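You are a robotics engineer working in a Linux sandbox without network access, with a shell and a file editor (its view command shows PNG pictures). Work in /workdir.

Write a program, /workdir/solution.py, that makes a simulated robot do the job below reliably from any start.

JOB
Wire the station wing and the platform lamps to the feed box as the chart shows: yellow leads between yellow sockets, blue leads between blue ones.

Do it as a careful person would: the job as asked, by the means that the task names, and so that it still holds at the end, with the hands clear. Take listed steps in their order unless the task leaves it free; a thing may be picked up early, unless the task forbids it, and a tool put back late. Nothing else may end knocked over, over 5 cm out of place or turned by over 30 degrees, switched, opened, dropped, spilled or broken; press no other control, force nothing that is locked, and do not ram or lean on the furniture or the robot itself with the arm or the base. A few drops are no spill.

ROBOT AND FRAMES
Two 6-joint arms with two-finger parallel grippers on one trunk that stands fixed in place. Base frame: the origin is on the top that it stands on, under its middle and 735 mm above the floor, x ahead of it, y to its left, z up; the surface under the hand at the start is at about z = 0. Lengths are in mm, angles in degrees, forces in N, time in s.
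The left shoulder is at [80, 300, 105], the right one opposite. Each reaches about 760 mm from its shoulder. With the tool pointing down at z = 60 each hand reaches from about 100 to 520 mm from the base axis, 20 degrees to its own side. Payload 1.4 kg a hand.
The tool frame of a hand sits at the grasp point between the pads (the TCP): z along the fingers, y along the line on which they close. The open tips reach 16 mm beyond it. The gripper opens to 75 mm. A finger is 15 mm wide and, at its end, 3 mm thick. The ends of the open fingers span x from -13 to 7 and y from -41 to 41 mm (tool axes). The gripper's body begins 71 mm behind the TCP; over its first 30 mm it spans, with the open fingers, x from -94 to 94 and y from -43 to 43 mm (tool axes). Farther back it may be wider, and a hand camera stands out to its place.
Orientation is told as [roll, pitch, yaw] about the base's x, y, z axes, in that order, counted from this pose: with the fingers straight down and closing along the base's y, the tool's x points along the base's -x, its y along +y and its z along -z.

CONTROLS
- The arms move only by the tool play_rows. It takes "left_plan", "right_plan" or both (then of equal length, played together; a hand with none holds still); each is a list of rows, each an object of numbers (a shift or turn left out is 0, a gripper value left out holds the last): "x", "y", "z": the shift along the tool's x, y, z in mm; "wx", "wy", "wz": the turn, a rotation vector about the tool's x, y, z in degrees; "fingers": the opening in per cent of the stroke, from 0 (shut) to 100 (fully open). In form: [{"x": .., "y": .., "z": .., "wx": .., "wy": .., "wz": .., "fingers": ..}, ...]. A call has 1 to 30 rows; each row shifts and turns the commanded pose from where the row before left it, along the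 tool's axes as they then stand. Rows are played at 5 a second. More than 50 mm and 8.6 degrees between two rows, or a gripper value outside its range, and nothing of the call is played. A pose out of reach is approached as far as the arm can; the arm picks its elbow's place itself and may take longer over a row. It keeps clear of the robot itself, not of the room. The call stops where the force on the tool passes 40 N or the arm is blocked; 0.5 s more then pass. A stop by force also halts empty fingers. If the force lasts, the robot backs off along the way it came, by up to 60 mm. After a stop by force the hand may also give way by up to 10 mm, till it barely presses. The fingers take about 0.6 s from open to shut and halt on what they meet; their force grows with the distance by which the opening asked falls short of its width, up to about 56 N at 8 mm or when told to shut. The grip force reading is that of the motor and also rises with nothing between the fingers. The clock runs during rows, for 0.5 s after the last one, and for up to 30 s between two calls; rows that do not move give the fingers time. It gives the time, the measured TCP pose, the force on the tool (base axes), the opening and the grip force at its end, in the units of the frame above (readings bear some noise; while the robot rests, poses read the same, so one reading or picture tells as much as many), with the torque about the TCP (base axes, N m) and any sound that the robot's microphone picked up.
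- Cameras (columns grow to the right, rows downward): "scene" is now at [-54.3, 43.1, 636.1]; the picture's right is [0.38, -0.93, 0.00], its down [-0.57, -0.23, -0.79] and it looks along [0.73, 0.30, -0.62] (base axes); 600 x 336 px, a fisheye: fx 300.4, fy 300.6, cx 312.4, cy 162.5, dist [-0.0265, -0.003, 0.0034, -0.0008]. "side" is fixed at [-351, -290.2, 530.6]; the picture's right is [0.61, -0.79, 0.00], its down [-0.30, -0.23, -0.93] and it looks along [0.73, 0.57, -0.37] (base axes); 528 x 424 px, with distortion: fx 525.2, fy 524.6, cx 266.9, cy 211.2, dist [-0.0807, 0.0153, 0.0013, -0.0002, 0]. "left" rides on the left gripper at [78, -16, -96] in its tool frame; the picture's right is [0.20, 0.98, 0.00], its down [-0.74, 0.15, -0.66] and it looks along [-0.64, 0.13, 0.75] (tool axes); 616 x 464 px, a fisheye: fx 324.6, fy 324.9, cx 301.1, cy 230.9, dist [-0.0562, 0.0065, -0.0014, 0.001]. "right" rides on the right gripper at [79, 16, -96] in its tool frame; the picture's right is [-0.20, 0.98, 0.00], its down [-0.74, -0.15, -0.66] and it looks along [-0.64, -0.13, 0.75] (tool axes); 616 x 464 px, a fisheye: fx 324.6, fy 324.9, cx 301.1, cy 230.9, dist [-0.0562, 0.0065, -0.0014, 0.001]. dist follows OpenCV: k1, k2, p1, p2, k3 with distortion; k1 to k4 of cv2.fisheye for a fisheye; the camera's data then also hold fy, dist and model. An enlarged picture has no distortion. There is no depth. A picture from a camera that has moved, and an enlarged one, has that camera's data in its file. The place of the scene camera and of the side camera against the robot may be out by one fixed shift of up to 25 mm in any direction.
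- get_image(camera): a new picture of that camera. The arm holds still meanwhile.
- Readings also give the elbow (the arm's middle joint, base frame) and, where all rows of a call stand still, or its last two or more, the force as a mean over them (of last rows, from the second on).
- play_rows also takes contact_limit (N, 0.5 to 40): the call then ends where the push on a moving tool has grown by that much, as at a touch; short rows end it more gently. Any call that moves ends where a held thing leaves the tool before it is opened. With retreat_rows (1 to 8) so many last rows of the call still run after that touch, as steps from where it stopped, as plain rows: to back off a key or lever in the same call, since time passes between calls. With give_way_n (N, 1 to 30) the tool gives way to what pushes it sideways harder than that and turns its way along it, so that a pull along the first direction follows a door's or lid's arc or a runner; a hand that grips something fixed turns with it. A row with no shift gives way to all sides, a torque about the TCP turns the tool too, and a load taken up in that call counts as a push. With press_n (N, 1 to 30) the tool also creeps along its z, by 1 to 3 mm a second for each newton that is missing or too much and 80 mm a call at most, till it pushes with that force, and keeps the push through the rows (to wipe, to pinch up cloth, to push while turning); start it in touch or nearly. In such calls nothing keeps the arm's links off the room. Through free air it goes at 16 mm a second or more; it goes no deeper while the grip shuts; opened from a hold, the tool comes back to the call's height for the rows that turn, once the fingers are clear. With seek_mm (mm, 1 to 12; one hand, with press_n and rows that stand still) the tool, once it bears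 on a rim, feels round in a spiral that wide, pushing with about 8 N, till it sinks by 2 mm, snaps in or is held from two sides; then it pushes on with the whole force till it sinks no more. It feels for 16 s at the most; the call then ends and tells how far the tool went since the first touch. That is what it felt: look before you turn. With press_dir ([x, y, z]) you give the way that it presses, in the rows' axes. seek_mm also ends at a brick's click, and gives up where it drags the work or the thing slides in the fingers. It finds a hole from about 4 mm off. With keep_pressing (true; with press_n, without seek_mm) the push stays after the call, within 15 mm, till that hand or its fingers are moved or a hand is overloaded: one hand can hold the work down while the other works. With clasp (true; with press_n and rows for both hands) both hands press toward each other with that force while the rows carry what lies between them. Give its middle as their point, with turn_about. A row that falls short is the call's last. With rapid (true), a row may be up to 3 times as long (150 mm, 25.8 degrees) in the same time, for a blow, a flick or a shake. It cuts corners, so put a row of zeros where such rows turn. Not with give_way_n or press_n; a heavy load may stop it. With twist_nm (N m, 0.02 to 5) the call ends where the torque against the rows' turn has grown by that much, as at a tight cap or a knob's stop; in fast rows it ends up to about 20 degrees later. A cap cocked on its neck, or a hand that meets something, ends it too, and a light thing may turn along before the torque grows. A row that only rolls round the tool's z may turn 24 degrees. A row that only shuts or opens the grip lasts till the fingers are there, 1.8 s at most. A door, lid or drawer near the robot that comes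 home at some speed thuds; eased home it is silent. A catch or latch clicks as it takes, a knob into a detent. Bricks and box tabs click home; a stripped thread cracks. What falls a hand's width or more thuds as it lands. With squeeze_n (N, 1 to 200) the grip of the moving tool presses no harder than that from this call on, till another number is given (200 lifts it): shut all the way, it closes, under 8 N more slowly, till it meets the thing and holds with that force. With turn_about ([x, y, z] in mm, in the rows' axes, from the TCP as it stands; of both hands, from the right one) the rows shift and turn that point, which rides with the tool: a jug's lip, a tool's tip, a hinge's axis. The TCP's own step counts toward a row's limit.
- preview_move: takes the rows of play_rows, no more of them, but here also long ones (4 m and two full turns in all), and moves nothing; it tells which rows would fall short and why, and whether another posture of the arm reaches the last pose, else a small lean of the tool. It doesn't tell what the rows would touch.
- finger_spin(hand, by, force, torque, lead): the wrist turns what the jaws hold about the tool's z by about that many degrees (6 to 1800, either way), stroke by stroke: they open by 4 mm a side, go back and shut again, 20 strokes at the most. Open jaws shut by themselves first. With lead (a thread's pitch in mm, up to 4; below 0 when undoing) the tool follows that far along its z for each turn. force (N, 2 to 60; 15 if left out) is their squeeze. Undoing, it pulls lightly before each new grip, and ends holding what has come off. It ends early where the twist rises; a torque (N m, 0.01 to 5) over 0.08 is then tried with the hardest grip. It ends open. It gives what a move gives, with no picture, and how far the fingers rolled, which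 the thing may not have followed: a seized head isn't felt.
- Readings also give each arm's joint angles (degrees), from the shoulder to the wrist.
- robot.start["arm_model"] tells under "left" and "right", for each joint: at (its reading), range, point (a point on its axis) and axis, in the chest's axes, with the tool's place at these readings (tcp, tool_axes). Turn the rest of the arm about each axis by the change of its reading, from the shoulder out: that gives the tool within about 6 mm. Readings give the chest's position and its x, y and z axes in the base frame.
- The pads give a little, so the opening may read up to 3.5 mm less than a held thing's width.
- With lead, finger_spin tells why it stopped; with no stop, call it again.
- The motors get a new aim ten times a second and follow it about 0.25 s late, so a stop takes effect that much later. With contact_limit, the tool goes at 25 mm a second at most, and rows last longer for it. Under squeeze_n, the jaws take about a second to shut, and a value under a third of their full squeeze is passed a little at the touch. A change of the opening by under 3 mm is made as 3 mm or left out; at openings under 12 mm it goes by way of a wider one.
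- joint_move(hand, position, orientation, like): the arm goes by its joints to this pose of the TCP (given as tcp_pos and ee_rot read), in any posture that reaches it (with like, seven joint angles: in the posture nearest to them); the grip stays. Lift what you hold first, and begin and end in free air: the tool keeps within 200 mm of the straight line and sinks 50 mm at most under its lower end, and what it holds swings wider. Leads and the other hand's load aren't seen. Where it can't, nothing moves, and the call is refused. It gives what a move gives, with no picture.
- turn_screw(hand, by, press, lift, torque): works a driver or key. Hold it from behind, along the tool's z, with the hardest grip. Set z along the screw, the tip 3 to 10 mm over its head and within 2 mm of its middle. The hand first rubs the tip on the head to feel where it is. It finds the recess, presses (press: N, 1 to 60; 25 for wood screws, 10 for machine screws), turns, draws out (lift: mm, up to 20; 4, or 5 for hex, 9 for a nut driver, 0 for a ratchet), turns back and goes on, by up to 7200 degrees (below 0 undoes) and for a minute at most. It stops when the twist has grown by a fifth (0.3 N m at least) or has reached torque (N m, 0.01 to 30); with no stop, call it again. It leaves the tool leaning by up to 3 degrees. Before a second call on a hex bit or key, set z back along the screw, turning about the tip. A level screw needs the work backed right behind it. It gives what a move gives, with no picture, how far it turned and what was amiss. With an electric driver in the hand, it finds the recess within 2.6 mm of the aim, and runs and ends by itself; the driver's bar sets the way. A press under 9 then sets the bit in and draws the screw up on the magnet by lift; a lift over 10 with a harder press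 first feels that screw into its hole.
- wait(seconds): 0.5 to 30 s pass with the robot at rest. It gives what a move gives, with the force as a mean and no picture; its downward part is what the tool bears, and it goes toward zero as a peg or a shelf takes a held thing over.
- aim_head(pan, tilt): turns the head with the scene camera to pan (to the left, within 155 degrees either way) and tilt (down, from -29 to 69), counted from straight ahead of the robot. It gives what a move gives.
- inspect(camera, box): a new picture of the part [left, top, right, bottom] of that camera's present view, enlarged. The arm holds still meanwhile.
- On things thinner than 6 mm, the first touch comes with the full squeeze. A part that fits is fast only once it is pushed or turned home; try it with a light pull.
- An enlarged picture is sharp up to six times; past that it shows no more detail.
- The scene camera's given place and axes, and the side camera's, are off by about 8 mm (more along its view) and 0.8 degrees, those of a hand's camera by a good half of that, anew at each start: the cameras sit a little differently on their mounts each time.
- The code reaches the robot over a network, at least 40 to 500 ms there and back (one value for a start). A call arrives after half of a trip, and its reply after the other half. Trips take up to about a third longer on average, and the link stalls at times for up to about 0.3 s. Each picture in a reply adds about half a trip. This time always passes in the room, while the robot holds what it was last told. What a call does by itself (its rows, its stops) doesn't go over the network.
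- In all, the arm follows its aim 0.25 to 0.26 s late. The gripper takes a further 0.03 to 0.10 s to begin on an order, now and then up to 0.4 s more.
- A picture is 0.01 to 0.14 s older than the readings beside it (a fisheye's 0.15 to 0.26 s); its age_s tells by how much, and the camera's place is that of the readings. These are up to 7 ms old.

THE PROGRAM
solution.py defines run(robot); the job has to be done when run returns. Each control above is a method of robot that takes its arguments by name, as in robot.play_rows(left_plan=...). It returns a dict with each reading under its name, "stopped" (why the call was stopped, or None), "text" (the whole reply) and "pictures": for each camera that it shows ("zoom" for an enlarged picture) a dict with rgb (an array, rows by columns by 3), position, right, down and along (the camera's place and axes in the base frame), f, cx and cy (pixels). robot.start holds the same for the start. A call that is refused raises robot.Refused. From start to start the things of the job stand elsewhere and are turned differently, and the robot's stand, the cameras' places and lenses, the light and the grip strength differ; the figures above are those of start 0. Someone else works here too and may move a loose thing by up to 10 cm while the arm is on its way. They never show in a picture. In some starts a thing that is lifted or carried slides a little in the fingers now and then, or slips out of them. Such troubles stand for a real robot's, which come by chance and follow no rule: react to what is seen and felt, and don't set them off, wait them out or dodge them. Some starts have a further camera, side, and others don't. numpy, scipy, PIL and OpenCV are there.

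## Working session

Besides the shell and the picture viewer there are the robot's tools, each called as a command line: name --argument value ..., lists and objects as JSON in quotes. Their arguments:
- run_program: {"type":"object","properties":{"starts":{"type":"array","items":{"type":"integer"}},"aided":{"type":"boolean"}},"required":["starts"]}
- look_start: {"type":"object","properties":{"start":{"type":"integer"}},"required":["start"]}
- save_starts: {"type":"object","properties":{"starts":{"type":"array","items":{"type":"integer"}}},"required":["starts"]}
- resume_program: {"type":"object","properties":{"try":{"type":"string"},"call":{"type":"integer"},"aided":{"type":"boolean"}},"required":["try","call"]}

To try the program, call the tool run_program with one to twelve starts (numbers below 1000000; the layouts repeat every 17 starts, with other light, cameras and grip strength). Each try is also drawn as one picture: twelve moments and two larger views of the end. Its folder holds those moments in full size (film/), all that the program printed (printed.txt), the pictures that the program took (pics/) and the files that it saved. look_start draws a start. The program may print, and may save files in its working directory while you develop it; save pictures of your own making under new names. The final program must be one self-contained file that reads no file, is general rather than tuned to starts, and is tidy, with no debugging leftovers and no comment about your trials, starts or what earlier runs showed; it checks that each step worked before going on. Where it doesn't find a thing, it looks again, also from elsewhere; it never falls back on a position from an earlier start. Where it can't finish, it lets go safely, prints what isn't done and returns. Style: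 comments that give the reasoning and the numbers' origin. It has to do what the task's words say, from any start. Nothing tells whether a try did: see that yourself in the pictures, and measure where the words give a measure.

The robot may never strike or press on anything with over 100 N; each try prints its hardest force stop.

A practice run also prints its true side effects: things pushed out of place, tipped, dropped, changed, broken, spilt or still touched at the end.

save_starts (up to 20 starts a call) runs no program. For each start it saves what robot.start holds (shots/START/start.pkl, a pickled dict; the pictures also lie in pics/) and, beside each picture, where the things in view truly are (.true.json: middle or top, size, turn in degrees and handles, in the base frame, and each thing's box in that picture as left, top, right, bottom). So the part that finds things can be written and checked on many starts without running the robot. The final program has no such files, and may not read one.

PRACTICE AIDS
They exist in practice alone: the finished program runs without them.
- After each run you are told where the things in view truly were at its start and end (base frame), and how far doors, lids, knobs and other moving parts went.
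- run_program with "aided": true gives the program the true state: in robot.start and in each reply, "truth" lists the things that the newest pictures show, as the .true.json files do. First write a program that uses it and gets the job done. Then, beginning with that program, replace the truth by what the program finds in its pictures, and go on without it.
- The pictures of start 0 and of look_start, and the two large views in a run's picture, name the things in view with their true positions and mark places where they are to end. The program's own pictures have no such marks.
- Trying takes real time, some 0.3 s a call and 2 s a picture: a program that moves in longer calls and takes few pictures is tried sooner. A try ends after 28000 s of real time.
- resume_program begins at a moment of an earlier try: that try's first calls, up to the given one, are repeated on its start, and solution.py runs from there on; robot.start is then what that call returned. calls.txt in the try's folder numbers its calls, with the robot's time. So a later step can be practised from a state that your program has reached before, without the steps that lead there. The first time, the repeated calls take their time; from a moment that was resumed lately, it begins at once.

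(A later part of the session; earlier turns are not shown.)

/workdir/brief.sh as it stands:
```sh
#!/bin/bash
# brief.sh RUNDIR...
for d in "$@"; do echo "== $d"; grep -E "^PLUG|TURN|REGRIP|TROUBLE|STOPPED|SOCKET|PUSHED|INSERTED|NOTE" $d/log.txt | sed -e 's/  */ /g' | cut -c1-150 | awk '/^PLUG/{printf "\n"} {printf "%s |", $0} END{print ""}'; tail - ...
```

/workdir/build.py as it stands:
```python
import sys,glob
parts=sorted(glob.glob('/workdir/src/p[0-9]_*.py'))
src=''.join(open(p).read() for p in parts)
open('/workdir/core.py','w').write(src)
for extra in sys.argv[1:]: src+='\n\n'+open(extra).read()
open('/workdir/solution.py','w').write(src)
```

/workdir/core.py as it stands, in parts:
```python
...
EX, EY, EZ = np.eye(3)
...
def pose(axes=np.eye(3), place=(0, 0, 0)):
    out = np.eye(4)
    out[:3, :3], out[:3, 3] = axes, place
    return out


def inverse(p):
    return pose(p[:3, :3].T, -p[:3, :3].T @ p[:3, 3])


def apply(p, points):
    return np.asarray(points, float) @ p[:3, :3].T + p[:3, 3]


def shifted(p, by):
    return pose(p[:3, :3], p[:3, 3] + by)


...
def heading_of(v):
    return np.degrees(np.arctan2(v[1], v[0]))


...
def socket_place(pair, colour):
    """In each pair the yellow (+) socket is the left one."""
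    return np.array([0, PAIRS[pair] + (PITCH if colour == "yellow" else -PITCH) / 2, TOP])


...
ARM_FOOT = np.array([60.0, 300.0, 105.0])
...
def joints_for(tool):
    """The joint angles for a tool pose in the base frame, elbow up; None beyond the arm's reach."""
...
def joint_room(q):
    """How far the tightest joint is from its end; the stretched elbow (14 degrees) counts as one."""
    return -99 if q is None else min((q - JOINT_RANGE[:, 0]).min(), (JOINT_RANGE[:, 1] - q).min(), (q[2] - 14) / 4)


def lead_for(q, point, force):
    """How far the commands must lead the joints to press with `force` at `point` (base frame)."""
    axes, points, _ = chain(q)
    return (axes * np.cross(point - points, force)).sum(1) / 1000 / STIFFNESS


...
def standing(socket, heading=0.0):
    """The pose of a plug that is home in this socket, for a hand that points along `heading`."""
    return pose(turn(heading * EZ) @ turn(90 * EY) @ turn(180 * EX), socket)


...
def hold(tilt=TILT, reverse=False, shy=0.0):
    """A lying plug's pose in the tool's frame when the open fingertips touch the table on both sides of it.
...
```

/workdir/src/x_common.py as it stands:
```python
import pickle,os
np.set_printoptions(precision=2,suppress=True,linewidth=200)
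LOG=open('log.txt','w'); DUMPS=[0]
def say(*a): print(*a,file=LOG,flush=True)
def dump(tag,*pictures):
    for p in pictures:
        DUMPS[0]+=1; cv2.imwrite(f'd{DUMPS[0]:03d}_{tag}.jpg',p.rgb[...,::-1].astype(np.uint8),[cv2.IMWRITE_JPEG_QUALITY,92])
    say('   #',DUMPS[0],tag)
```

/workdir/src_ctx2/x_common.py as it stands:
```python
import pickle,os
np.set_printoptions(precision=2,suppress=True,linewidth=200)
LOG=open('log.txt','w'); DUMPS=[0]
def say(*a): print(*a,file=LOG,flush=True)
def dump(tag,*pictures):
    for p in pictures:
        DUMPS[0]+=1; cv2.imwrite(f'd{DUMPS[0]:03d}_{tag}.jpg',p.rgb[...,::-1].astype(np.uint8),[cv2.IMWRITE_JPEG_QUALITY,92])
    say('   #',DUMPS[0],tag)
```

```bash
cd /workdir && ls runs | tail -12 && for d in runs/016_*; do echo == $d; grep -nE "^q |socket tip|LEVEL|held|eased|STOPPED|parked|joint_move|lag|far" $d/log.txt | cut -c1-230; done
```

```text
014_start1
014_start13
014_start15
014_start4
014_start5
014_start9
015_start19
015_start21
015_start24
015_start25
016_start24
016_start25
== runs/016_start24
40:  held [-0. -0.  0.] [ 0.9 -0.4 -1.2] 0.83 11.9
41:   # 7 held
44:  held [-0. -0.  0.] [ 0.3 -0.7 -1.2] 0.82 11.9
45:   # 9 held
46:  held [-0. -0.  0.] [ 0.2 -0.7 -1.1] 0.82 11.9
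47:   # 10 held
48:  socket tip [-1.7  0.9  4.1] lean [ 0.4 -0.7] 0.81 263 [0.3, 0.4, 1.0]
49:  held [-0. -0.  0.] [ 0.2 -0.7 -1.1] 0.87 11.9
50:   # 11 held
51:  socket tip [ 2.6 -0.5  5. ] lean [-0.3 -0.1] 0.89 283 [0.1, 0.2, 0.8]
52:  held [-1. -0. -0.] [ 0.2 -0.7 -1. ] 0.83 11.9
53:   # 12 held
54:  socket tip [-0.9 -0.5  3.8] lean [ 0.4 -0. ] 0.86 278 [0.1, 1.1, 0.6]
55:q [  5.83 -13.48 144.55  -3.27  95.54   4.36] newton [ 0.    0.25  0.29  1.06 -0.06 -0.  ]
56:  held [ 1. -1.  0.] [ 0.3 -0.6 -1.2] 0.84 11.9
57:   # 13 held
58:  socket tip [-0.2 -0.1 -4. ] lean [ 1.6 -0.1] 0.87 277 [-0.7, 0.8, 5.0]
59:  held [ 0. -1.  0.] [ 0.3 -0.6 -1.2] 0.82 11.9
60:   # 14 held
61:  socket tip [-0.6 -0.  -4.4] lean [ 1.8 -0.2] 0.87 270 [3.3, 0.4, 6.7]
62:LEVEL 8 [-0.5 -0.2  0. ] lag [ 0.1  1.8  2.4  8.6 -0.6  0. ] [0.02, -0.09, 0.0] ["left joints allow a turn about the tool's z of: [130.0, -120.0]"]
63:  held [ 0. -1.  0.] [ 0.3 -0.6 -1.2] 0.83 11.9
64:   # 15 held
65:  socket tip [-0.5 -0.1 -4.5] lean [ 1.7 -0.2] 0.87 270 [0.6, 1.4, 7.2]
66:LEVEL 8 [ 1.4 -0.6 -0. ] lag [ 0.1  1.9  1.9  6.7 -1.   0.1] [0.04, -0.09, 0.01] ["left joints allow a turn about the tool's z of: [130.0, -120.0]"]
67:  held [ 1. -0.  0.] [ 0.2 -0.6 -1.2] 0.75 11.9
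68:   # 16 held
69:  socket tip [-0.4 -0.1 -7.4] lean [ 1.8 -0.2] 0.87 272 [2.9, 1.3, 7.6]
70:LEVEL 12 [ 1.6 -0.5 -0. ] lag [ 0.1  2.2  3.1 10.2 -1.2  0.1] [0.0, -0.11, 0.01] ["left joints allow a turn about the tool's z of: [130.0, -120.0]"]
71:  held [ 1. -1.  0.] [ 0.2 -0.6 -1.2] 0.73 11.9
72:   # 17 held
73:  socket tip [-0.4 -0.1 -8.4] lean [ 2.1 -0.2] 0.86 264 [-0.1, 1.2, 12.6]
74:LEVEL 15 [ 3.3 -0.4 -0. ] lag [ 0.1  3.   3.5 11.3 -1.1  0.1] [0.03, -0.13, 0.05] ["left joints allow a turn about the tool's z of: [130.0, -120.0]"]
75:  held [ 0. -0. -0.] [ 0.2 -0.6 -1.2] 0.76 11.9
76:   # 18 held
77:  socket tip [-0.3  0.  -9.1] lean [ 2.  -0.3] 0.86 265 [0.2, 1.3, 15.6]
78:LEVEL 18 [ 3.1 -0.4 -0. ] lag [ 0.1  3.9  4.3 14.6 -1.3  0.1] [-0.02, -0.14, -0.01] ["left joints allow a turn about the tool's z of: [130.0, -120.0]"]
79:  held [ 0. -1. -0.] [ 0.2 -0.6 -1.2] 0.79 11.9
80:   # 19 held
81:  socket tip [-0.5 -0.  -9.5] lean [ 2.2 -0.3] 0.85 263 [-2.5, 0.4, 18.0]
82:LEVEL 20 [ 3.1 -0.3 -0. ] lag [ 0.1  4.7  4.7 16.5 -1.3  0.1] [-0.01, -0.24, 0.04] ["left joints allow a turn about the tool's z of: [130.0, -120.0]"]
83:  held [-0.  1. -0.] [ 1.2 -0.6 -0.7] 0.65 11.9
84:   # 20 held
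85:  socket tip [ -0.7   0.1 -14.1] lean [ 1.5 -0.4] 0.79 245 [3.1, -0.5, 16.7]
86:LEVEL 22 [ 1.4 -0.8 -0. ] lag [ 0.2  4.6  5.7 20.7 -2.   0. ] [0.05, -0.4, 0.06] ["left joints allow a turn about the tool's z of: [130.0, -120.0]", 'heard: snap']
87:  held [ 0. -7.  1.] [ 0.8 -0.5  0.6] 0.69 11.9
88:   # 21 held
89:  socket tip [ -5.9  -0.5 -13.7] lean [9.6 0.4] 0.79 246 [-1.9, 0.3, 21.7]
90:LEVEL 24 [ 3.1 -1.8 -0. ] lag [ 0.5  5.7  6.  20.3 -3.   0.3] [0.04, -0.41, 0.06] ["left joints allow a turn about the tool's z of: [130.0, -120.0]"]
91:  held [-0. -7.  1.] [ 0.8 -0.6  0.3] 0.76 11.9
92:   # 22 held
93:  socket tip [ -5.4  -0.4 -13.7] lean [9.1 0.3] 0.79 244 [-0.9, 2.4, 25.6]
94:LEVEL 26 [ 1.8 -2.3 -0. ] lag [ 0.5  6.2  6.8 23.6 -3.9  0.3] [-0.04, -0.49, 0.04] ["left joints allow a turn about the tool's z of: [130.0, -120.0]"]
95:STOPPED stopped in row 5 (left hand): the arm was blocked; the commanded pose is now the measured one 90.6 [ 0.5  7.7  7.7 27.9 -3.6  0.1] [-3.0, 1.4, 2.7]
96:  held [-0. -7.  1.] [ 0.7 -0.6  0.3] 0.77 11.9
97:   # 23 held
98:  socket tip [ -5.4  -0.4 -13.7] lean [9.  0.3] 0.79 245 [-3.0, 1.4, 2.7]
99:LEVEL 28 [ 1.1 -1.6 -0. ] lag [0. 0. 0. 0. 0. 0.] [0.0, -0.04, 0.03] ["left joints allow a turn about the tool's z of: [120.0, -120.0]", 'stops so far: 1', 'stopped in row 5 (left hand): the arm was blocked; the commanded pose 
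100:STOPPED stopped in row 7 (left hand): the arm was blocked; the commanded pose is now the measured one 93.2 [ 0.5  7.4  8.6 30.5 -3.2  0.3] [1.4, 0.0, -0.5]
101:  held [-1. -7.  1.] [ 0.8 -0.6  0.4] 0.74 11.9
102:   # 24 held
103:  socket tip [ -5.6  -0.3 -13.7] lean [9.3 0.3] 0.8 246 [1.4, 0.0, -0.5]
104:LEVEL 30 [-0.8 -1.4  0. ] lag [0. 0. 0. 0. 0. 0.] [0.04, -0.05, -0.05] ["left hand out of reach, approached as far as the arm can: row 6 (row 6: the arm would meet the robot's body; short by 7.0 mm and 2.0 degrees)", "left joi
105:STOPPED stopped in row 10 (left hand): the arm was blocked; the commanded pose is now the measured one 96.5 [ 0.7  8.2  9.3 33.  -4.2  0.3] [-1.4, 1.6, 1.4]
106:  held [-1. -7.  1.] [ 0.8 -0.6  0.4] 0.73 11.9
107:   # 25 held
108:  socket tip [ -5.5  -0.3 -13.7] lean [9.2 0.3] 0.78 243 [-1.4, 1.6, 1.4]
109:LEVEL 33 [ 0.  -2.1  0. ] lag [0. 0. 0. 0. 0. 0.] [0.06, 0.0, 0.02] ["left hand out of reach, approached as far as the arm can: row 9 (row 9: the arm would meet the robot's body; short by 27.0 mm and 6.0 degrees)", "left joint
110:eased [-4.2, 1.4, 4.1] ["left joints allow a turn about the tool's z of: [120.0, -120.0]", 'stops so far: 3']
111:parked [ 1.51  1.63 -2.39  1.36  1.12 -0.11] [-1.91 -3.13  1.09  0.14 -2.42 -0.79]
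112:joint_move [-0.25  0.85 -0.02  2.88  2.4  -1.86] ['stops so far: 3'] 107.1
113:lag 6 [0.63 0.54 0.71 1.76 1.19 0.73]
114:lag -6 [-0.05 -0.48 -1.29 -1.21 -0.69 -0.44]
115:lag 6 [0.58 0.46 0.74 1.58 1.08 0.96]
116:lag -6 [-0.57 -0.75 -0.23 -1.67 -1.18 -0.75]
117:far ['left hand out of reach, approached as far as the arm can: row 16 (row 16: joint 6 at its end (1 is at the shoulder); short by 1.0 mm and 8.0 degrees)', "left joints allow a turn about the tool's z of: [0.0, -240.0]", 'st
== runs/016_start25
41:  held [ 1. -0.  0.] [ 0.5 -0.4  1. ] 0.77 11.7
42:   # 6 held
45:  held [ 1. -0.  0.] [ 0.8 -0.5  0.4] 0.84 11.7
46:   # 8 held
47:  held [ 1. -0.  0.] [ 0.7 -0.5  0.5] 0.84 11.7
48:   # 9 held
49:  socket tip [-2.6  0.1  5. ] lean [0.  0.2] 0.9 368 [2.2, 0.3, 0.9]
50:  held [ 1. -0.  0.] [ 0.8 -0.5  0.5] 0.83 11.7
51:   # 10 held
52:  socket tip [ 3.2 -0.3  5.7] lean [-0.2 -0.1] 0.93 366 [-0.3, 0.7, 0.8]
53:  held [ 1. -0.  0.] [ 0.8 -0.5  0.4] 0.84 11.7
54:   # 11 held
55:  socket tip [-1.4 -0.6  2.5] lean [0.5 0. ] 0.8 327 [0.2, 0.2, 0.4]
56:  held [ 1. -1.  0.] [ 0.8 -0.5  0.5] 0.81 11.7
57:   # 12 held
58:  socket tip [1.3 1.3 5.4] lean [-0.4  0.1] 0.92 368 [0.2, 0.4, 1.9]
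59:  held [ 1. -1.  0.] [ 0.8 -0.5  0.4] 0.81 11.7
60:   # 13 held
61:  socket tip [-1.1 -0.8  4.4] lean [-0.1 -0.1] 0.9 367 [1.2, 0.9, 1.1]
62:  held [ 1. -0.  0.] [ 0.8 -0.5  0.3] 0.81 11.7
63:   # 14 held
64:  socket tip [-0.7  1.   3.1] lean [0.3 0. ] 0.81 333 [0.8, 0.8, 2.1]
65:q [ 39.51 -12.18 142.83  -8.86  84.03  -4.3 ] newton [0.   0.25 0.29 1.06 0.02 0.03]
66:  held [ 1. -1.  0.] [ 0.8 -0.5  0.6] 0.82 11.7
67:   # 15 held
68:  socket tip [-0.4  0.2 -2.4] lean [1.1 0.2] 0.73 303 [-0.4, -0.4, 3.4]
69:  held [ 1. -0.  0.] [ 0.7 -0.5  0.6] 0.82 11.7
70:   # 16 held
71:  socket tip [-0.3  0.1 -2.9] lean [0.8 0.2] 0.8 325 [4.1, -2.2, 4.2]
72:LEVEL 8 [-0.7 -0.7  0. ] lag [ 0.3  1.7  2.4  8.5 -0.6  0.6] [-0.09, -0.16, 0.03] ["left joints allow a turn about the tool's z of: [120.0, -130.0]"]
73:  held [ 1. -0.  0.] [ 0.7 -0.5  0.6] 0.8 11.7
74:   # 17 held
75:  socket tip [-0.2  0.1 -3.5] lean [0.8 0.2] 0.8 325 [1.6, -1.0, 5.3]
76:LEVEL 8 [ 1.2 -2.5 -0. ] lag [ 0.2  1.8  1.7  5.7 -1.   0.6] [0.0, -0.06, 0.06] ["left joints allow a turn about the tool's z of: [120.0, -120.0]"]
77:  held [ 1. -0.  0.] [ 0.8 -0.5  0.4] 0.81 11.7
78:   # 18 held
79:  socket tip [-0.2  0.1 -7.2] lean [1.5 0.2] 0.75 308 [3.0, -0.4, 6.8]
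80:LEVEL 12 [ 1.7 -3.6 -0. ] lag [ 0.3  2.1  2.6  8.5 -1.3  0.8] [-0.08, -0.08, 0.04] ["left joints allow a turn about the tool's z of: [120.0, -120.0]"]
81:  held [ 1. -0.  0.] [ 0.8 -0.5  0.5] 0.8 11.7
82:   # 19 held
83:  socket tip [-0.3  0.1 -8.3] lean [1.7 0.3] 0.73 300 [-0.4, 3.4, 12.2]
84:LEVEL 15 [ 3.  -4.3 -0. ] lag [ 0.5  3.2  3.1  9.8 -0.8  0.8] [0.04, -0.04, 0.01] ["left joints allow a turn about the tool's z of: [120.0, -130.0]"]
85:  held [ 1. -0.  0.] [ 0.8 -0.5  0.3] 0.79 11.7
86:   # 20 held
87:  socket tip [-0.2  0.2 -8.9] lean [1.6 0.2] 0.7 289 [-1.0, 1.4, 15.9]
88:LEVEL 18 [ 2.2 -2.8 -0. ] lag [ 0.1  3.8  4.1 14.4 -0.3  0.5] [-0.06, -0.1, 0.03] ["left joints allow a turn about the tool's z of: [120.0, -130.0]"]
89:  held [ 1. -0.  0.] [ 0.8 -0.5  0.3] 0.8 11.7
90:   # 21 held
91:  socket tip [-0.   0.2 -9.3] lean [1.5 0.3] 0.7 290 [0.5, 1.5, 18.2]
92:LEVEL 20 [ 1.  -2.4 -0. ] lag [ 0.3  4.8  4.8 17.7 -0.5  0.9] [-0.08, -0.17, 0.01] ["left joints allow a turn about the tool's z of: [120.0, -130.0]"]
93:  held [ 1. -0.  0.] [ 0.7 -0.5  0.3] 0.8 11.7
94:   # 22 held
95:  socket tip [-0.1  0.1 -9.6] lean [1.6 0.3] 0.7 290 [0.5, -0.7, 19.2]
96:LEVEL 22 [ 0.8 -2.  -0. ] lag [ 0.5  5.3  5.8 20.5 -0.5  1.1] [-0.12, -0.22, 0.02] ["left joints allow a turn about the tool's z of: [120.0, -130.0]"]
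97:  held [ 1. -0.  0.] [ 0.7 -0.5  0.4] 0.84 11.7
98:   # 23 held
99:  socket tip [-0.1  0.1 -9.9] lean [1.6 0.3] 0.69 285 [0.8, 0.8, 20.5]
100:LEVEL 24 [ 0.5 -2.9 -0. ] lag [ 0.3  5.9  6.2 22.2 -1.2  1.2] [-0.08, -0.24, 0.04] ["left joints allow a turn about the tool's z of: [120.0, -130.0]"]
101:STOPPED stopped in row 3 (left hand): the force on the tool passed its limit at 40 N (the readings are from after the stop); the commanded pose is now the measured one 103.4 [ 0.9  6.6  7.5 25.4 -1.8  2. ] [-1.3, 3.1, 3.6]
102:  held [ 2. -1.  1.] [ 1.1 -0.1  2.8] 0.67 11.7
103:   # 24 held
104:  socket tip [ -3.1  -0.3 -14. ] lean [2.6 0.6] 0.66 272 [-1.3, 3.1, 3.6]
105:LEVEL 26 [ 0.4 -2.9 -0. ] lag [0. 0. 0. 0. 0. 0.] [-0.01, -0.1, 0.01] ["left joints allow a turn about the tool's z of: [110.0, -120.0]", 'heard: snap', 'stops so far: 1, the hardest at 40 N', 'stopped in row 3 (left hand): th
106:  held [ 2. -1.  1.] [ 1.1 -0.1  2.8] 0.69 11.7
107:   # 25 held
108:  socket tip [ -3.3  -0.3 -14. ] lean [2.8 0.7] 0.65 269 [5.4, -3.2, 19.8]
109:LEVEL 28 [-0.9 -1.5  0. ] lag [ 0.2  6.3  7.1 27.5 -0.7  1. ] [-0.2, -0.32, 0.04] ["left hand out of reach, approached as far as the arm can: row 6 (row 6: the arm would meet the robot's body; short by 27.0 mm and 5.0 degrees)
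110:  held [ 2. -1.  1.] [ 1.1 -0.1  2.8] 0.7 11.7
111:   # 26 held
112:  socket tip [ -3.4  -0.4 -14. ] lean [3.  0.7] 0.65 269 [2.9, 1.3, 26.1]
113:LEVEL 30 [ 1.7 -3.9 -0. ] lag [ 0.5  7.3  7.5 26.5 -1.1  1.5] [-0.16, -0.31, 0.03] ["left joints allow a turn about the tool's z of: [120.0, 0.0]", 'stops so far: 1, the hardest at 40 N']
114:  held [ 2. -1.  1.] [ 1.1 -0.2  2.7] 0.73 11.7
115:   # 27 held
116:  socket tip [ -3.1  -0.3 -14. ] lean [2.6 0.6] 0.65 269 [2.5, 1.2, 23.7]
117:LEVEL 33 [ 2.8 -3.6 -0. ] lag [ 0.3  8.1  8.3 28.6 -0.2  1.5] [-0.19, -0.35, 0.03] ["left hand out of reach, approached as far as the arm can: row 1 (row 1: the arm would meet the robot's body; short by 4.0 mm and 1.0 degrees)
118:eased [3.6, -0.3, -2.5] ["left joints allow a turn about the tool's z of: [110.0, -120.0]", 'stops so far: 1, the hardest at 40 N']
119:parked [-29.66  -5.53   5.01  -4.1  -28.31   0.64] [29.26  4.03 -6.31  5.6  29.51  0.26]
120:joint_move [-0.06  0.    0.57  0.69 -1.91 -1.12] ['stops so far: 1, the hardest at 40 N'] 122.5
121:lag 6 [0.03 0.52 1.11 1.16 0.59 0.57]
122:lag -6 [-0.31 -0.72 -0.26 -1.96 -0.93 -0.57]
123:lag 6 [0.31 0.97 0.54 1.35 0.94 0.62]
124:lag -6 [-0.47 -0.33 -1.18 -1.49 -1.08 -0.66]
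125:far ['left hand out of reach, approached as far as the arm can: row 16 (row 16: joint 6 at its end (1 is at the shoulder); short by 2.0 mm and 8.0 degrees)', "left joints allow a turn about the tool's z of: [0.0, -240.0]", 'st
```

```bash
cd /workdir && ./brief.sh runs/015_* | cut -c1-420; tail -5 runs/015_start21/calls.txt
```

```text
== runs/015_start19

PLUG yellow PLATFORM [-110. -79. 6.] 88 (34.0, False, 0) 25.0 | SOCKET [ 0. -197.8 40. ] 0 | PUSHED 33 10.1 | INSERTED depth 10.1 96.5 |
PLUG yellow PLATFORM [-69. -81. 5.] 93 (34.0, False, -5) 100.1 | SOCKET [ 0. 94.95 40. ] 0 |TROUBLE the socket is not clearly seen |
PLUG yellow PLATFORM [-113. -117. 5.] 79 (34.0, False, -3) 177.4 |TROUBLE the plug is not clearly seen |
PLUG yellow PLATFORM [-113. -117. 6.] 79 (34.0, False, -3) 190.8 |TROUBLE the plug is not clearly seen |
PLUG blue STATION WING [-113. 59. 6.] -102 (15, False, 0) 205.3 |TROUBLE the fingers do not come to rest beside the plug |
PLUG yellow PLATFORM [-113. -117. 5.] 78 (34.0, False, -3) 249.6 |TROUBLE the plug is not clearly seen |
PLUG yellow PLATFORM [-113. -117. 6.] 78 (34.0, False, -3) 262.9 |TROUBLE the plug is not clearly seen |
PLUG yellow PLATFORM [-113. -117. 5.] 79 (34.0, False, -3) 275.2 |TROUBLE the plug is not clearly seen |
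PLUG yellow PLATFORM [-113. -117. 6.] 79 (34.0, False, -3) 288.0 |TROUBLE the plug is not clearly seen |
PLUG blue PLATFORM [-158. -160. 6.] 66 (34.0, False, 0) 300.7 |TROUBLE the plug is not clearly seen |
PLUG blue STATION WING [-113. 59. 6.] -102 (15, False, 0) 313.2 |TROUBLE the plug is not clearly seen |
PLUG yellow PLATFORM [-113. -116. 6.] 78 (34.0, False, -3) 324.9 |TROUBLE the plug is not clearly seen |
PLUG blue PLATFORM [-158. -160. 6.] 66 (34.0, False, 0) 337.7 |TROUBLE the plug is not clearly seen |
PLUG blue STATION WING [-113. 59. 6.] -102 (15, False, 0) 350.9 |TROUBLE the plug is not clearly seen |
PLUG yellow STATION WING [-161. 52. 6.] -96 (15, False, 0) 362.1 |TROUBLE the plug is not clearly seen |
PLUG yellow PLATFORM [-113. -117. 5.] 79 (34.0, False, -3) 373.5 |TROUBLE the plug is not clearly seen |
PLUG blue PLATFORM [-158. -160. 6.] 66 (34.0, False, 0) 386.4 |TROUBLE the plug is not clearly seen |
PLUG blue STATION WING [-113. 59. 6.] -102 (15, False, 0) 398.9 |TROUBLE the plug is not clearly seen |
PLUG yellow STATION WING [-161. 53. 6.] -96 (15, False, 0) 410.4 |TROUBLE the plug is not clearly seen |
PLUG yellow PLATFORM [-113. -116. 5.] 78 (34.0, False, -3) 422.1 |TROUBLE the plug is not clearly seen |
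PLUG blue PLATFORM [-158. -160. 6.] 66 (34.0, False, 0) 436.4 |TROUBLE the plug is not clearly seen |
PLUG blue STATION WING [-113. 59. 6.] -102 (15, False, 0) 448.5 |TROUBLE the plug is not clearly seen |
PLUG yellow STATION WING [-161. 53. 6.] -96 (15, False, 0) 460.0 |TROUBLE the plug is not clearly seen |
PLUG blue PLATFORM [-158. -160. 6.] 66 (34.0, False, 0) 471.8 |TROUBLE the plug is not clearly seen |
PLUG blue STATION WING [-113. 59. 6.] -102 (15, False, 0) 483.9 |TROUBLE the plug is not clearly seen |
PLUG yellow STATION WING [-161. 53. 6.] -96 (15, False, 0) 495.2 |TROUBLE the plug is not clearly seen |
PLUG blue PLATFORM [-158. -160. 6.] 66 (34.0, False, 0) 506.6 |TROUBLE the plug is not clearly seen |
PLUG blue STATION WING [-113. 59. 6.] -102 (15, False, 0) 519.0 |TROUBLE the plug is not clearly seen |
PLUG yellow STATION WING [-161. 52. 6.] -96 (15, False, 0) 530.7 |TROUBLE the plug is not clearly seen |
PLUG blue PLATFORM [-158. -160. 6.] 66 (34.0, False, 0) 541.9 |TROUBLE the plug is not clearly seen |
PLUG blue STATION WING [-113. 59. 6.] -102 (15, False, 0) 554.0 |TROUBLE the plug is not clearly seen |
PLUG yellow STATION WING [-161. 53. 6.] -96 (15, False, 0) 565.6 |TROUBLE the plug is not clearly seen |
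PLUG blue PLATFORM [-158. -160. 6.] 66 (34.0, False, 0) 576.8 |TROUBLE the plug is not clearly seen |
PLUG blue STATION WING [-113. 59. 6.] -102 (15, False, 0) 589.2 |TROUBLE the plug is not clearly seen |
PLUG yellow STATION WING [-161. 53. 6.] -96 (15, False, 0) 600.3 |TROUBLE the plug is not clearly seen |
PLUG blue PLATFORM [-158. -160. 6.] 66 (34.0, False, 0) 611.4 |TROUBLE the plug is not clearly seen |
PLUG blue STATION WING [-113. 59. 6.] -102 (15, False, 0) 624.0 |TROUBLE the plug is not clearly seen |
PLUG yellow STATION WING [-161. 53. 6.] -96 (15, False, 0) 635.2 |TROUBLE the plug is not clearly seen |
PLUG blue PLATFORM [-158. -160. 6.] 66 (34.0, False, 0) 646.8 |TROUBLE the plug is not clearly seen |
PLUG yellow STATION WING [-161. 52. 6.] -96 (15, False, 0) 658.8 |TROUBLE the plug is not clearly seen |
PLUG yellow STATION WING [-161. 52. 6.] -96 (15, False, 0) 669.6 |TROUBLE the plug is not clearly seen |
numpy/_core/_methods.py:144: RuntimeWarning: invalid value encountered in divide
  ret = ret.dtype.type(ret / rcount)
[2, 2, 2, 1]
== runs/015_start21

PLUG yellow PLATFORM [-77. -75. 5.] 106 (15, False, 0) 30.0 | REGRIP at [-130. -80. 6.] 106 | SOCKET [ 0. -197.8 40. ] 0 |STOPPED stopped in row 5 (left hand): the arm was blocked; the commanded pose is now the measured one 91.3 [ 0.1 7. 8.4 28.6 -5.4 -0.8] [3.6, -1.1, -0 | PUSHED 29 11.9 | INSERTED depth 11.9 97.4 |
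PLUG yellow PLATFORM [-39. -65. 6.] 104 (-25, False, -7) 101.0 | REGRIP at [-110. -60. 6.] 104 |TROUBLE the fingers do not come to rest beside the plug |
PLUG yellow PLATFORM [-112. -62. 5.] 114 (34.0, False, 0) 151.3 | SOCKET [ 0. 94.95 40. ] 0 | PUSHED 25 13.1 | INSERTED depth 13.1 206.9 |
PLUG blue STATION WING [-71. 61. 6.] -121 (5, False, 3) 210.5 | REGRIP at [-150. 0. 6.] -121 | SOCKET [ 0. 197.8 40. ] 0 | PUSHED 25 14.2 | INSERTED depth 14.2 290.9 |
PLUG blue STATION WING [-57. 35. 6.] -134 (-25, False, 0) 294.7 | REGRIP at [-70. 40. 6.] -84 |TROUBLE the plug is not clearly seen |
PLUG blue STATION WING [-77. 37. 6.] -109 (5, False, 0) 340.0 | REGRIP at [-130. 0. 6.] -109 |TROUBLE the plug is not clearly seen |
PLUG blue STATION WING [-141. 5. 6.] -131 (15, False, 0) 384.3 | REGRIP at [-130. -40. 6.] -101 |TROUBLE the plug is not clearly seen |
PLUG blue STATION WING [-136. -34. 6.] -120 (34.0, False, -3) 429.5 |TROUBLE the fingers do not come to rest beside the plug |
PLUG blue STATION WING [-133. -33. 6.] -128 (15, False, 0) 466.2 | REGRIP at [-130. -60. 6.] -108 |TROUBLE the plug is not clearly seen |
PLUG blue STATION WING [-129. -47. 6.] -126 (15, False, 0) 507.3 | REGRIP at [-130. -80. 6.] -106 |TROUBLE the plug is not clearly seen |
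PLUG blue PLATFORM [-214. -34. 5.] 86 (34.0, False, 0) 547.9 | SOCKET [ 0. -231.8 40. ] 0 | PUSHED 25 13.9 | INSERTED depth 13.9 604.2 |
PLUG blue PLATFORM [-174. -39. 5.] 113 (15, False, 0) 607.9 | REGRIP at [-210. -60. 6.] 113 | REGRIP at [-210. -60. 6.] 113 | REGRIP at [-210. -60. 6.] 113 |TROUBLE the fingers do not come to rest beside the plug |
PLUG blue PLATFORM [-207. -60. 5.] 121 (34.0, False, 0) 687.2 | REGRIP at [-210. -20. 6.] 121 | REGRIP at [-210. -20. 6.] 121 | REGRIP at [-210. -20. 6.] 121 |TROUBLE the plug does not sit well in the fingers |
PLUG blue PLATFORM [-203. -19. 5.] 119 (34.0, False, 0) 768.3 | SOCKET [ 0. 60.95 40. ] 0 | PUSHED 20 14.2 | INSERTED depth 14.2 824.6 |
PLUG blue STATION WING [-112. -67. 6.] -123 (15, False, 0) 828.0 | REGRIP at [-150. -100. 6.] -123 | SOCKET [ 0. -94.95 40. ] 0 | PUSHED 25 14.0 | INSERTED depth 14.0 891.6 |
PLUG yellow STATION WING [-146. 122. 6.] -96 (15, False, 0) 895.2 | REGRIP at [-110. 100. 6.] -76 | SOCKET [ 0. 231.8 40. ] 0 | PUSHED 25 14.3 | INSERTED depth 14.3 973.4 |
PLUG yellow STATION WING [-185. 125. 6.] -130 (15, False, 0) 977.4 | REGRIP at [-230. 100. 6.] -130 |TROUBLE the fingers do not come to rest beside the plug |
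PLUG yellow STATION WING [-240. 105. 6.] -128 (34.0, False, 0) 1021.8 | SOCKET [ 0. -60.95 40. ] 0 | PUSHED 20 6.3 | INSERTED depth 6.3 1079.0 |
[0, 0, 0, 0]
== runs/015_start24

PLUG blue STATION WING [-123. 95. 6.] -103 (34.0, False, 0) 27.1 | SOCKET [ 0. 197.8 40. ] 0 |STOPPED stopped in row 5 (left hand): the arm was blocked; the commanded pose is now the measured one 81.6 [ 0.2 6.9 8.6 31.3 -1. -0.2] [-2.3, 0.4, 3. | PUSHED 29 9.9 | INSERTED depth 9.9 88.0 |
PLUG blue STATION WING [-85. 86. 5.] -103 (15, False, 0) 91.6 | REGRIP at [-110. 60. 6.] -103 | SOCKET [ 0. -94.95 40. ] 0 | PUSHED 20 13.9 | INSERTED depth 13.9 164.6 |
PLUG yellow PLATFORM [-111. -33. 6.] 118 (5, False, 0) 168.6 | REGRIP at [-170. -120. 6.] -152 |TROUBLE the plug is not clearly seen |
PLUG yellow PLATFORM [-181. -122. 6.] -161 (34.0, False, 0) 212.0 | SOCKET [ 0. -197.8 40. ] 0 | PUSHED 14 14.1 | INSERTED depth 14.1 258.9 |
PLUG yellow PLATFORM [-75. -15. 5.] 116 (-5, False, 0) 263.5 | REGRIP at [-70. 20. 6.] 66 |TROUBLE the plug is not clearly seen |
PLUG yellow PLATFORM [-75. 7. 5.] 98 (15, False, 0) 307.9 | REGRIP at [-70. 40. 6.] 68 | SOCKET [ 0. 94.95 40. ] 0 | PUSHED 20 13.9 | INSERTED depth 13.9 376.0 |
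PLUG blue PLATFORM [-216. -20. 5.] 56 (34.0, False, 0) 379.6 | SOCKET [ 0. -231.8 40. ] -5 | PUSHED 14 14.0 | INSERTED depth 14.0 432.0 |
PLUG blue PLATFORM [-179. -46. 5.] 116 (15, False, 0) 436.8 | REGRIP at [-110. -20. 6.] 56 |TROUBLE the plug is not clearly seen |
PLUG blue PLATFORM [-117. -19. 5.] 87 (15, False, 0) 482.5 | REGRIP at [-90. 20. 6.] 67 | SOCKET [ 0. 60.95 40. ] 0 |STOPPED stopped in row 5 (left hand): the arm was blocked; the commanded pose is now the measured one 556.3 [ 0.2 7.4 8.3 27.7 -8.4 -1.6] [-1.2, -1.2, | PUSHED 29 11.9 | INSERTED depth 11.9 562.5 |
PLUG yellow STATION WING [-194. 78. 6.] -110 (34.0, False, 0) 566.1 | SOCKET [ 0. 231.8 40. ] 0 |STOPPED stopped in row 4 (left hand): the arm was blocked; the commanded pose is now the measured one 618.2 [ 0.2 6.9 9.1 30.5 0.5 1.3] [2.9, -0.9, -1 | PUSHED 29 9.7 | INSERTED depth 9.7 624.4 |
PLUG yellow STATION WING [-232. 97. 6.] -134 (34.0, False, 0) 628.0 | SOCKET [ 0. -60.95 40. ] 0 |STOPPED stopped in row 5 (left hand): the arm was blocked; the commanded pose is now the measured one 694.5 [ 0.2 9.1 8. 21.8 -12.3 -1.5] [-0.9, -0.8, | PUSHED 29 12.0 | INSERTED depth 12.0 700.8 |
[0, 0, 0, 0]
== runs/015_start25

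PLUG yellow PLATFORM [-94. -57. 5.] 85 (34.0, False, 0) 27.8 | SOCKET [ 0. -197.8 40. ] 0 | PUSHED 33 9.5 | INSERTED depth 9.5 94.2 |
PLUG yellow PLATFORM [-54. -61. 6.] 89 (15, False, 0) 98.0 |TROUBLE the fingers do not come to rest beside the plug |
PLUG yellow PLATFORM [-54. -61. 6.] 90 (15, False, 0) 140.3 |TROUBLE the fingers do not come to rest beside the plug |
PLUG yellow PLATFORM [-54. -61. 5.] 90 (15, False, 0) 183.0 |TROUBLE the fingers do not come to rest beside the plug |
PLUG yellow PLATFORM [-54. -61. 5.] 90 (15, False, 0) 226.4 |TROUBLE the fingers do not come to rest beside the plug |
PLUG yellow PLATFORM [-54. -61. 5.] 89 (15, False, 0) 269.6 |TROUBLE the fingers do not come to rest beside the plug |
PLUG yellow PLATFORM [-54. -61. 5.] 90 (15, False, 0) 312.6 |TROUBLE the plug is not clearly seen |
PLUG yellow PLATFORM [-54. -61. 5.] 90 (15, False, 0) 327.8 |TROUBLE the plug is not clearly seen |
PLUG yellow PLATFORM [-54. -61. 5.] 90 (15, False, 0) 343.2 |TROUBLE the plug is not clearly seen |
PLUG blue STATION WING [-116. 57. 6.] -92 (15, False, 0) 358.4 |TROUBLE the plug is not clearly seen |
PLUG blue STATION WING [-116. 56. 6.] -92 (15, False, 0) 375.1 |TROUBLE the plug is not clearly seen |
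PLUG yellow PLATFORM [-54. -61. 5.] 89 (15, False, 0) 392.1 |TROUBLE the plug is not clearly seen |
PLUG blue STATION WING [-76. 55. 6.] -92 (15, False, 0) 409.9 |TROUBLE the plug is not clearly seen |
PLUG yellow PLATFORM [-54. -61. 5.] 90 (15, False, 0) 423.5 |TROUBLE the plug is not clearly seen |
PLUG blue PLATFORM [-187. -41. 6.] 87 (34.0, False, 0) 440.7 |TROUBLE the plug is not clearly seen |
PLUG yellow STATION WING [-154. 159. 6.] -70 (5, False, 0) 457.2 |
                     ^^^^^^^^^^^^^^^^^^^^^^^^^^^^^^^^^^^^^^^^^^^^^^^^^^
cv2.error: OpenCV(4.12.0) /io/opencv/modules/imgproc/src/imgwarp.cpp:1703: error: (-215:Assertion failed) !_map1.empty() in function 'remap'

897 1082.6 s play_rows
898 1082.7 s get_image
899 1085.4 s inspect
900 1085.5 s inspect
901 1088.3 s inspect
```

```bash
cd /workdir && python3 build.py src/x_common.py && cat > t20.py <<'EOF'
from core import *
np.set_printoptions(precision=2,suppress=True,linewidth=200)
for foot in [(-380,-226),(-351,220),(-365,-100)]:
    print('foot',foot)
    board=pose(np.eye(3),(ARM_FOOT[0]-foot[0],ARM_FOOT[1]-foot[1],0))
    for pair,col in (("STATION WING","yellow"),("LAMPS","yellow"),("WING","blue"),("PLATFORM","blue")):
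        s=socket_place(pair,col); az=heading_of(s[:2]-np.array(foot)); out=[]
        for slope in (56,40,30,20,10):
            for h in (0.4*az,):
                tool=board@standing(s,h)@inverse(hold(90-slope))
                q=joints_for(tool)
                if q is None: out.append(f'{slope}: none'); continue
                n=lead_for(q,apply(board,s),-EZ); dq=(joints_for(shifted(tool,-EZ))-q) if joints_for(shifted(tool,-EZ)) is not None else 0
                out.append(f'{slope}: room {joint_room(q):.0f} q4 {q[3]:.0f} lead {n[1:5]}'+(f' dq {dq[1:4]}' if slope==56 else ''))
        print(' ',pair[:5],round(np.hypot(*(s[:2]-foot))),round(az),' | '.join(out))
for t in (34,50,60,70): 
    h=hold(t); print(t, apply(inverse(h),[(7,0,16),(-8,0,16),(0,0,0)]).round(1).tolist())
EOF
python3 t20.py; grep -n "preview" src/x*.py t*.py | head
```

```text
foot (-380, -226)
  STATI 595 50 56: room 16 q4 11 lead [0.41 0.29 0.89 0.28] dq [ 0.07  0.12 -0.19] | 40: room 9 q4 45 lead [0.41 0.26 0.64 0.23] | 30: none | 20: none | 10: none
  LAMPS 497 40 56: room 25 q4 -4 lead [0.34 0.28 0.94 0.23] dq [ 0.11  0.11 -0.22] | 40: room 20 q4 25 lead [0.34 0.26 0.67 0.19] | 30: room 16 q4 42 lead [0.34 0.24 0.47 0.13] | 20: room 11 q4 60 lead [0.34 0.21 0.25 0.05] | 10: none
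  WING 402 19 56: room 31 q4 -12 lead [0.27 0.28 1.04 0.12] dq [ 0.15  0.13 -0.28] | 40: room 27 q4 15 lead [0.27 0.26 0.73 0.09] | 30: room 24 q4 30 lead [0.27 0.24 0.51 0.06] | 20: room 20 q4 45 lead [0.27 0.21 0.27 0.03] | 10: room 17 q4 60 lead [ 0.27  0.18  0.02 -0.01]
  PLATF 380 -1 56: room 30 q4 -13 lead [ 0.26  0.29  1.07 -0.01] dq [ 0.16  0.14 -0.3 ] | 40: room 28 q4 14 lead [ 0.26  0.26  0.75 -0.  ] | 30: room 25 q4 29 lead [ 0.26  0.24  0.52 -0.  ] | 20: room 22 q4 43 lead [ 0.26  0.21  0.28 -0.  ] | 10: room 19 q4 58 lead [0.26 0.18 0.02 0.  ]
foot (-351, 220)
  STATI 351 2 56: room 25 q4 -11 lead [0.24 0.29 1.07 0.01] dq [ 0.16  0.16 -0.32] | 40: room 30 q4 14 lead [0.24 0.26 0.75 0.01] | 30: room 27 q4 29 lead [0.24 0.24 0.52 0.01] | 20: room 24 q4 42 lead [0.24 0.21 0.28 0.  ] | 10: room 21 q4 55 lead [ 0.24  0.18  0.02 -0.  ]
  LAMPS 373 -20 56: room 30 q4 -11 lead [ 0.25  0.28  1.03 -0.13] dq [ 0.16  0.14 -0.3 ] | 40: room 28 q4 15 lead [ 0.25  0.26  0.73 -0.1 ] | 30: room 26 q4 30 lead [ 0.25  0.24  0.51 -0.06] | 20: room 22 q4 44 lead [ 0.25  0.21  0.27 -0.03] | 10: room 19 q4 57 lead [0.25 0.18 0.02 0.01]
  WING 472 -42 56: room 26 q4 -5 lead [ 0.32  0.27  0.93 -0.25] dq [ 0.11  0.12 -0.23] | 40: room 22 q4 23 lead [ 0.32  0.26  0.66 -0.2 ] | 30: room 18 q4 39 lead [ 0.32  0.24  0.47 -0.13] | 20: room 14 q4 55 lead [ 0.32  0.21  0.25 -0.06] | 10: room 9 q4 74 lead [0.32 0.18 0.02 0.02]
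  PLATF 572 -52 56: room 18 q4 8 lead [ 0.39  0.28  0.88 -0.3 ] dq [ 0.07  0.12 -0.19] | 40: room 12 q4 40 lead [ 0.39  0.26  0.63 -0.24] | 30: room 4 q4 64 lead [ 0.39  0.23  0.44 -0.16] | 20: none | 10: none
foot (-365, -100)
  STATI 493 42 56: room 25 q4 -3 lead [0.34 0.27 0.93 0.25] dq [ 0.11  0.11 -0.22] | 40: room 20 q4 25 lead [0.34 0.26 0.66 0.2 ] | 30: room 16 q4 42 lead [0.34 0.24 0.47 0.13] | 20: room 12 q4 59 lead [0.34 0.21 0.25 0.06] | 10: room 3 q4 84 lead [ 0.34  0.18  0.02 -0.02]
  LAMPS 414 28 56: room 30 q4 -10 lead [0.28 0.28 1.   0.17] dq [ 0.14  0.13 -0.27] | 40: room 26 q4 17 lead [0.28 0.26 0.71 0.14] | 30: room 23 q4 32 lead [0.28 0.24 0.5  0.09] | 20: room 19 q4 47 lead [0.28 0.21 0.26 0.04] | 10: room 16 q4 62 lead [ 0.28  0.18  0.02 -0.02]
  WING 365 1 56: room 27 q4 -12 lead [0.25 0.29 1.07 0.01] dq [ 0.16  0.15 -0.31] | 40: room 29 q4 14 lead [0.25 0.26 0.75 0.  ] | 30: room 26 q4 29 lead [0.25 0.24 0.52 0.  ] | 20: room 23 q4 43 lead [0.25 0.21 0.28 0.  ] | 10: room 20 q4 57 lead [ 0.25  0.18  0.02 -0.  ]
  PLATF 388 -20 56: room 32 q4 -11 lead [ 0.26  0.28  1.03 -0.12] dq [ 0.15  0.14 -0.29] | 40: room 28 q4 15 lead [ 0.26  0.26  0.73 -0.1 ] | 30: room 25 q4 30 lead [ 0.26  0.24  0.51 -0.06] | 20: room 21 q4 44 lead [ 0.26  0.21  0.27 -0.03] | 10: room 18 q4 59 lead [0.26 0.18 0.02 0.01]
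34 [[-3.7, 0.0, 2.8], [-16.2, 0.0, -5.6], [-18.5, -0.0, 12.1]]
50 [[-4.1, 0.0, 5.9], [-13.7, 0.0, -5.6], [-20.9, 0.0, 10.8]]
60 [[-5.0, 0.0, 7.4], [-12.5, 0.0, -5.6], [-22.3, -0.0, 9.3]]
70 [[-6.4, -0.0, 8.5], [-11.5, 0.0, -5.6], [-23.8, -0.0, 7.4]]
```

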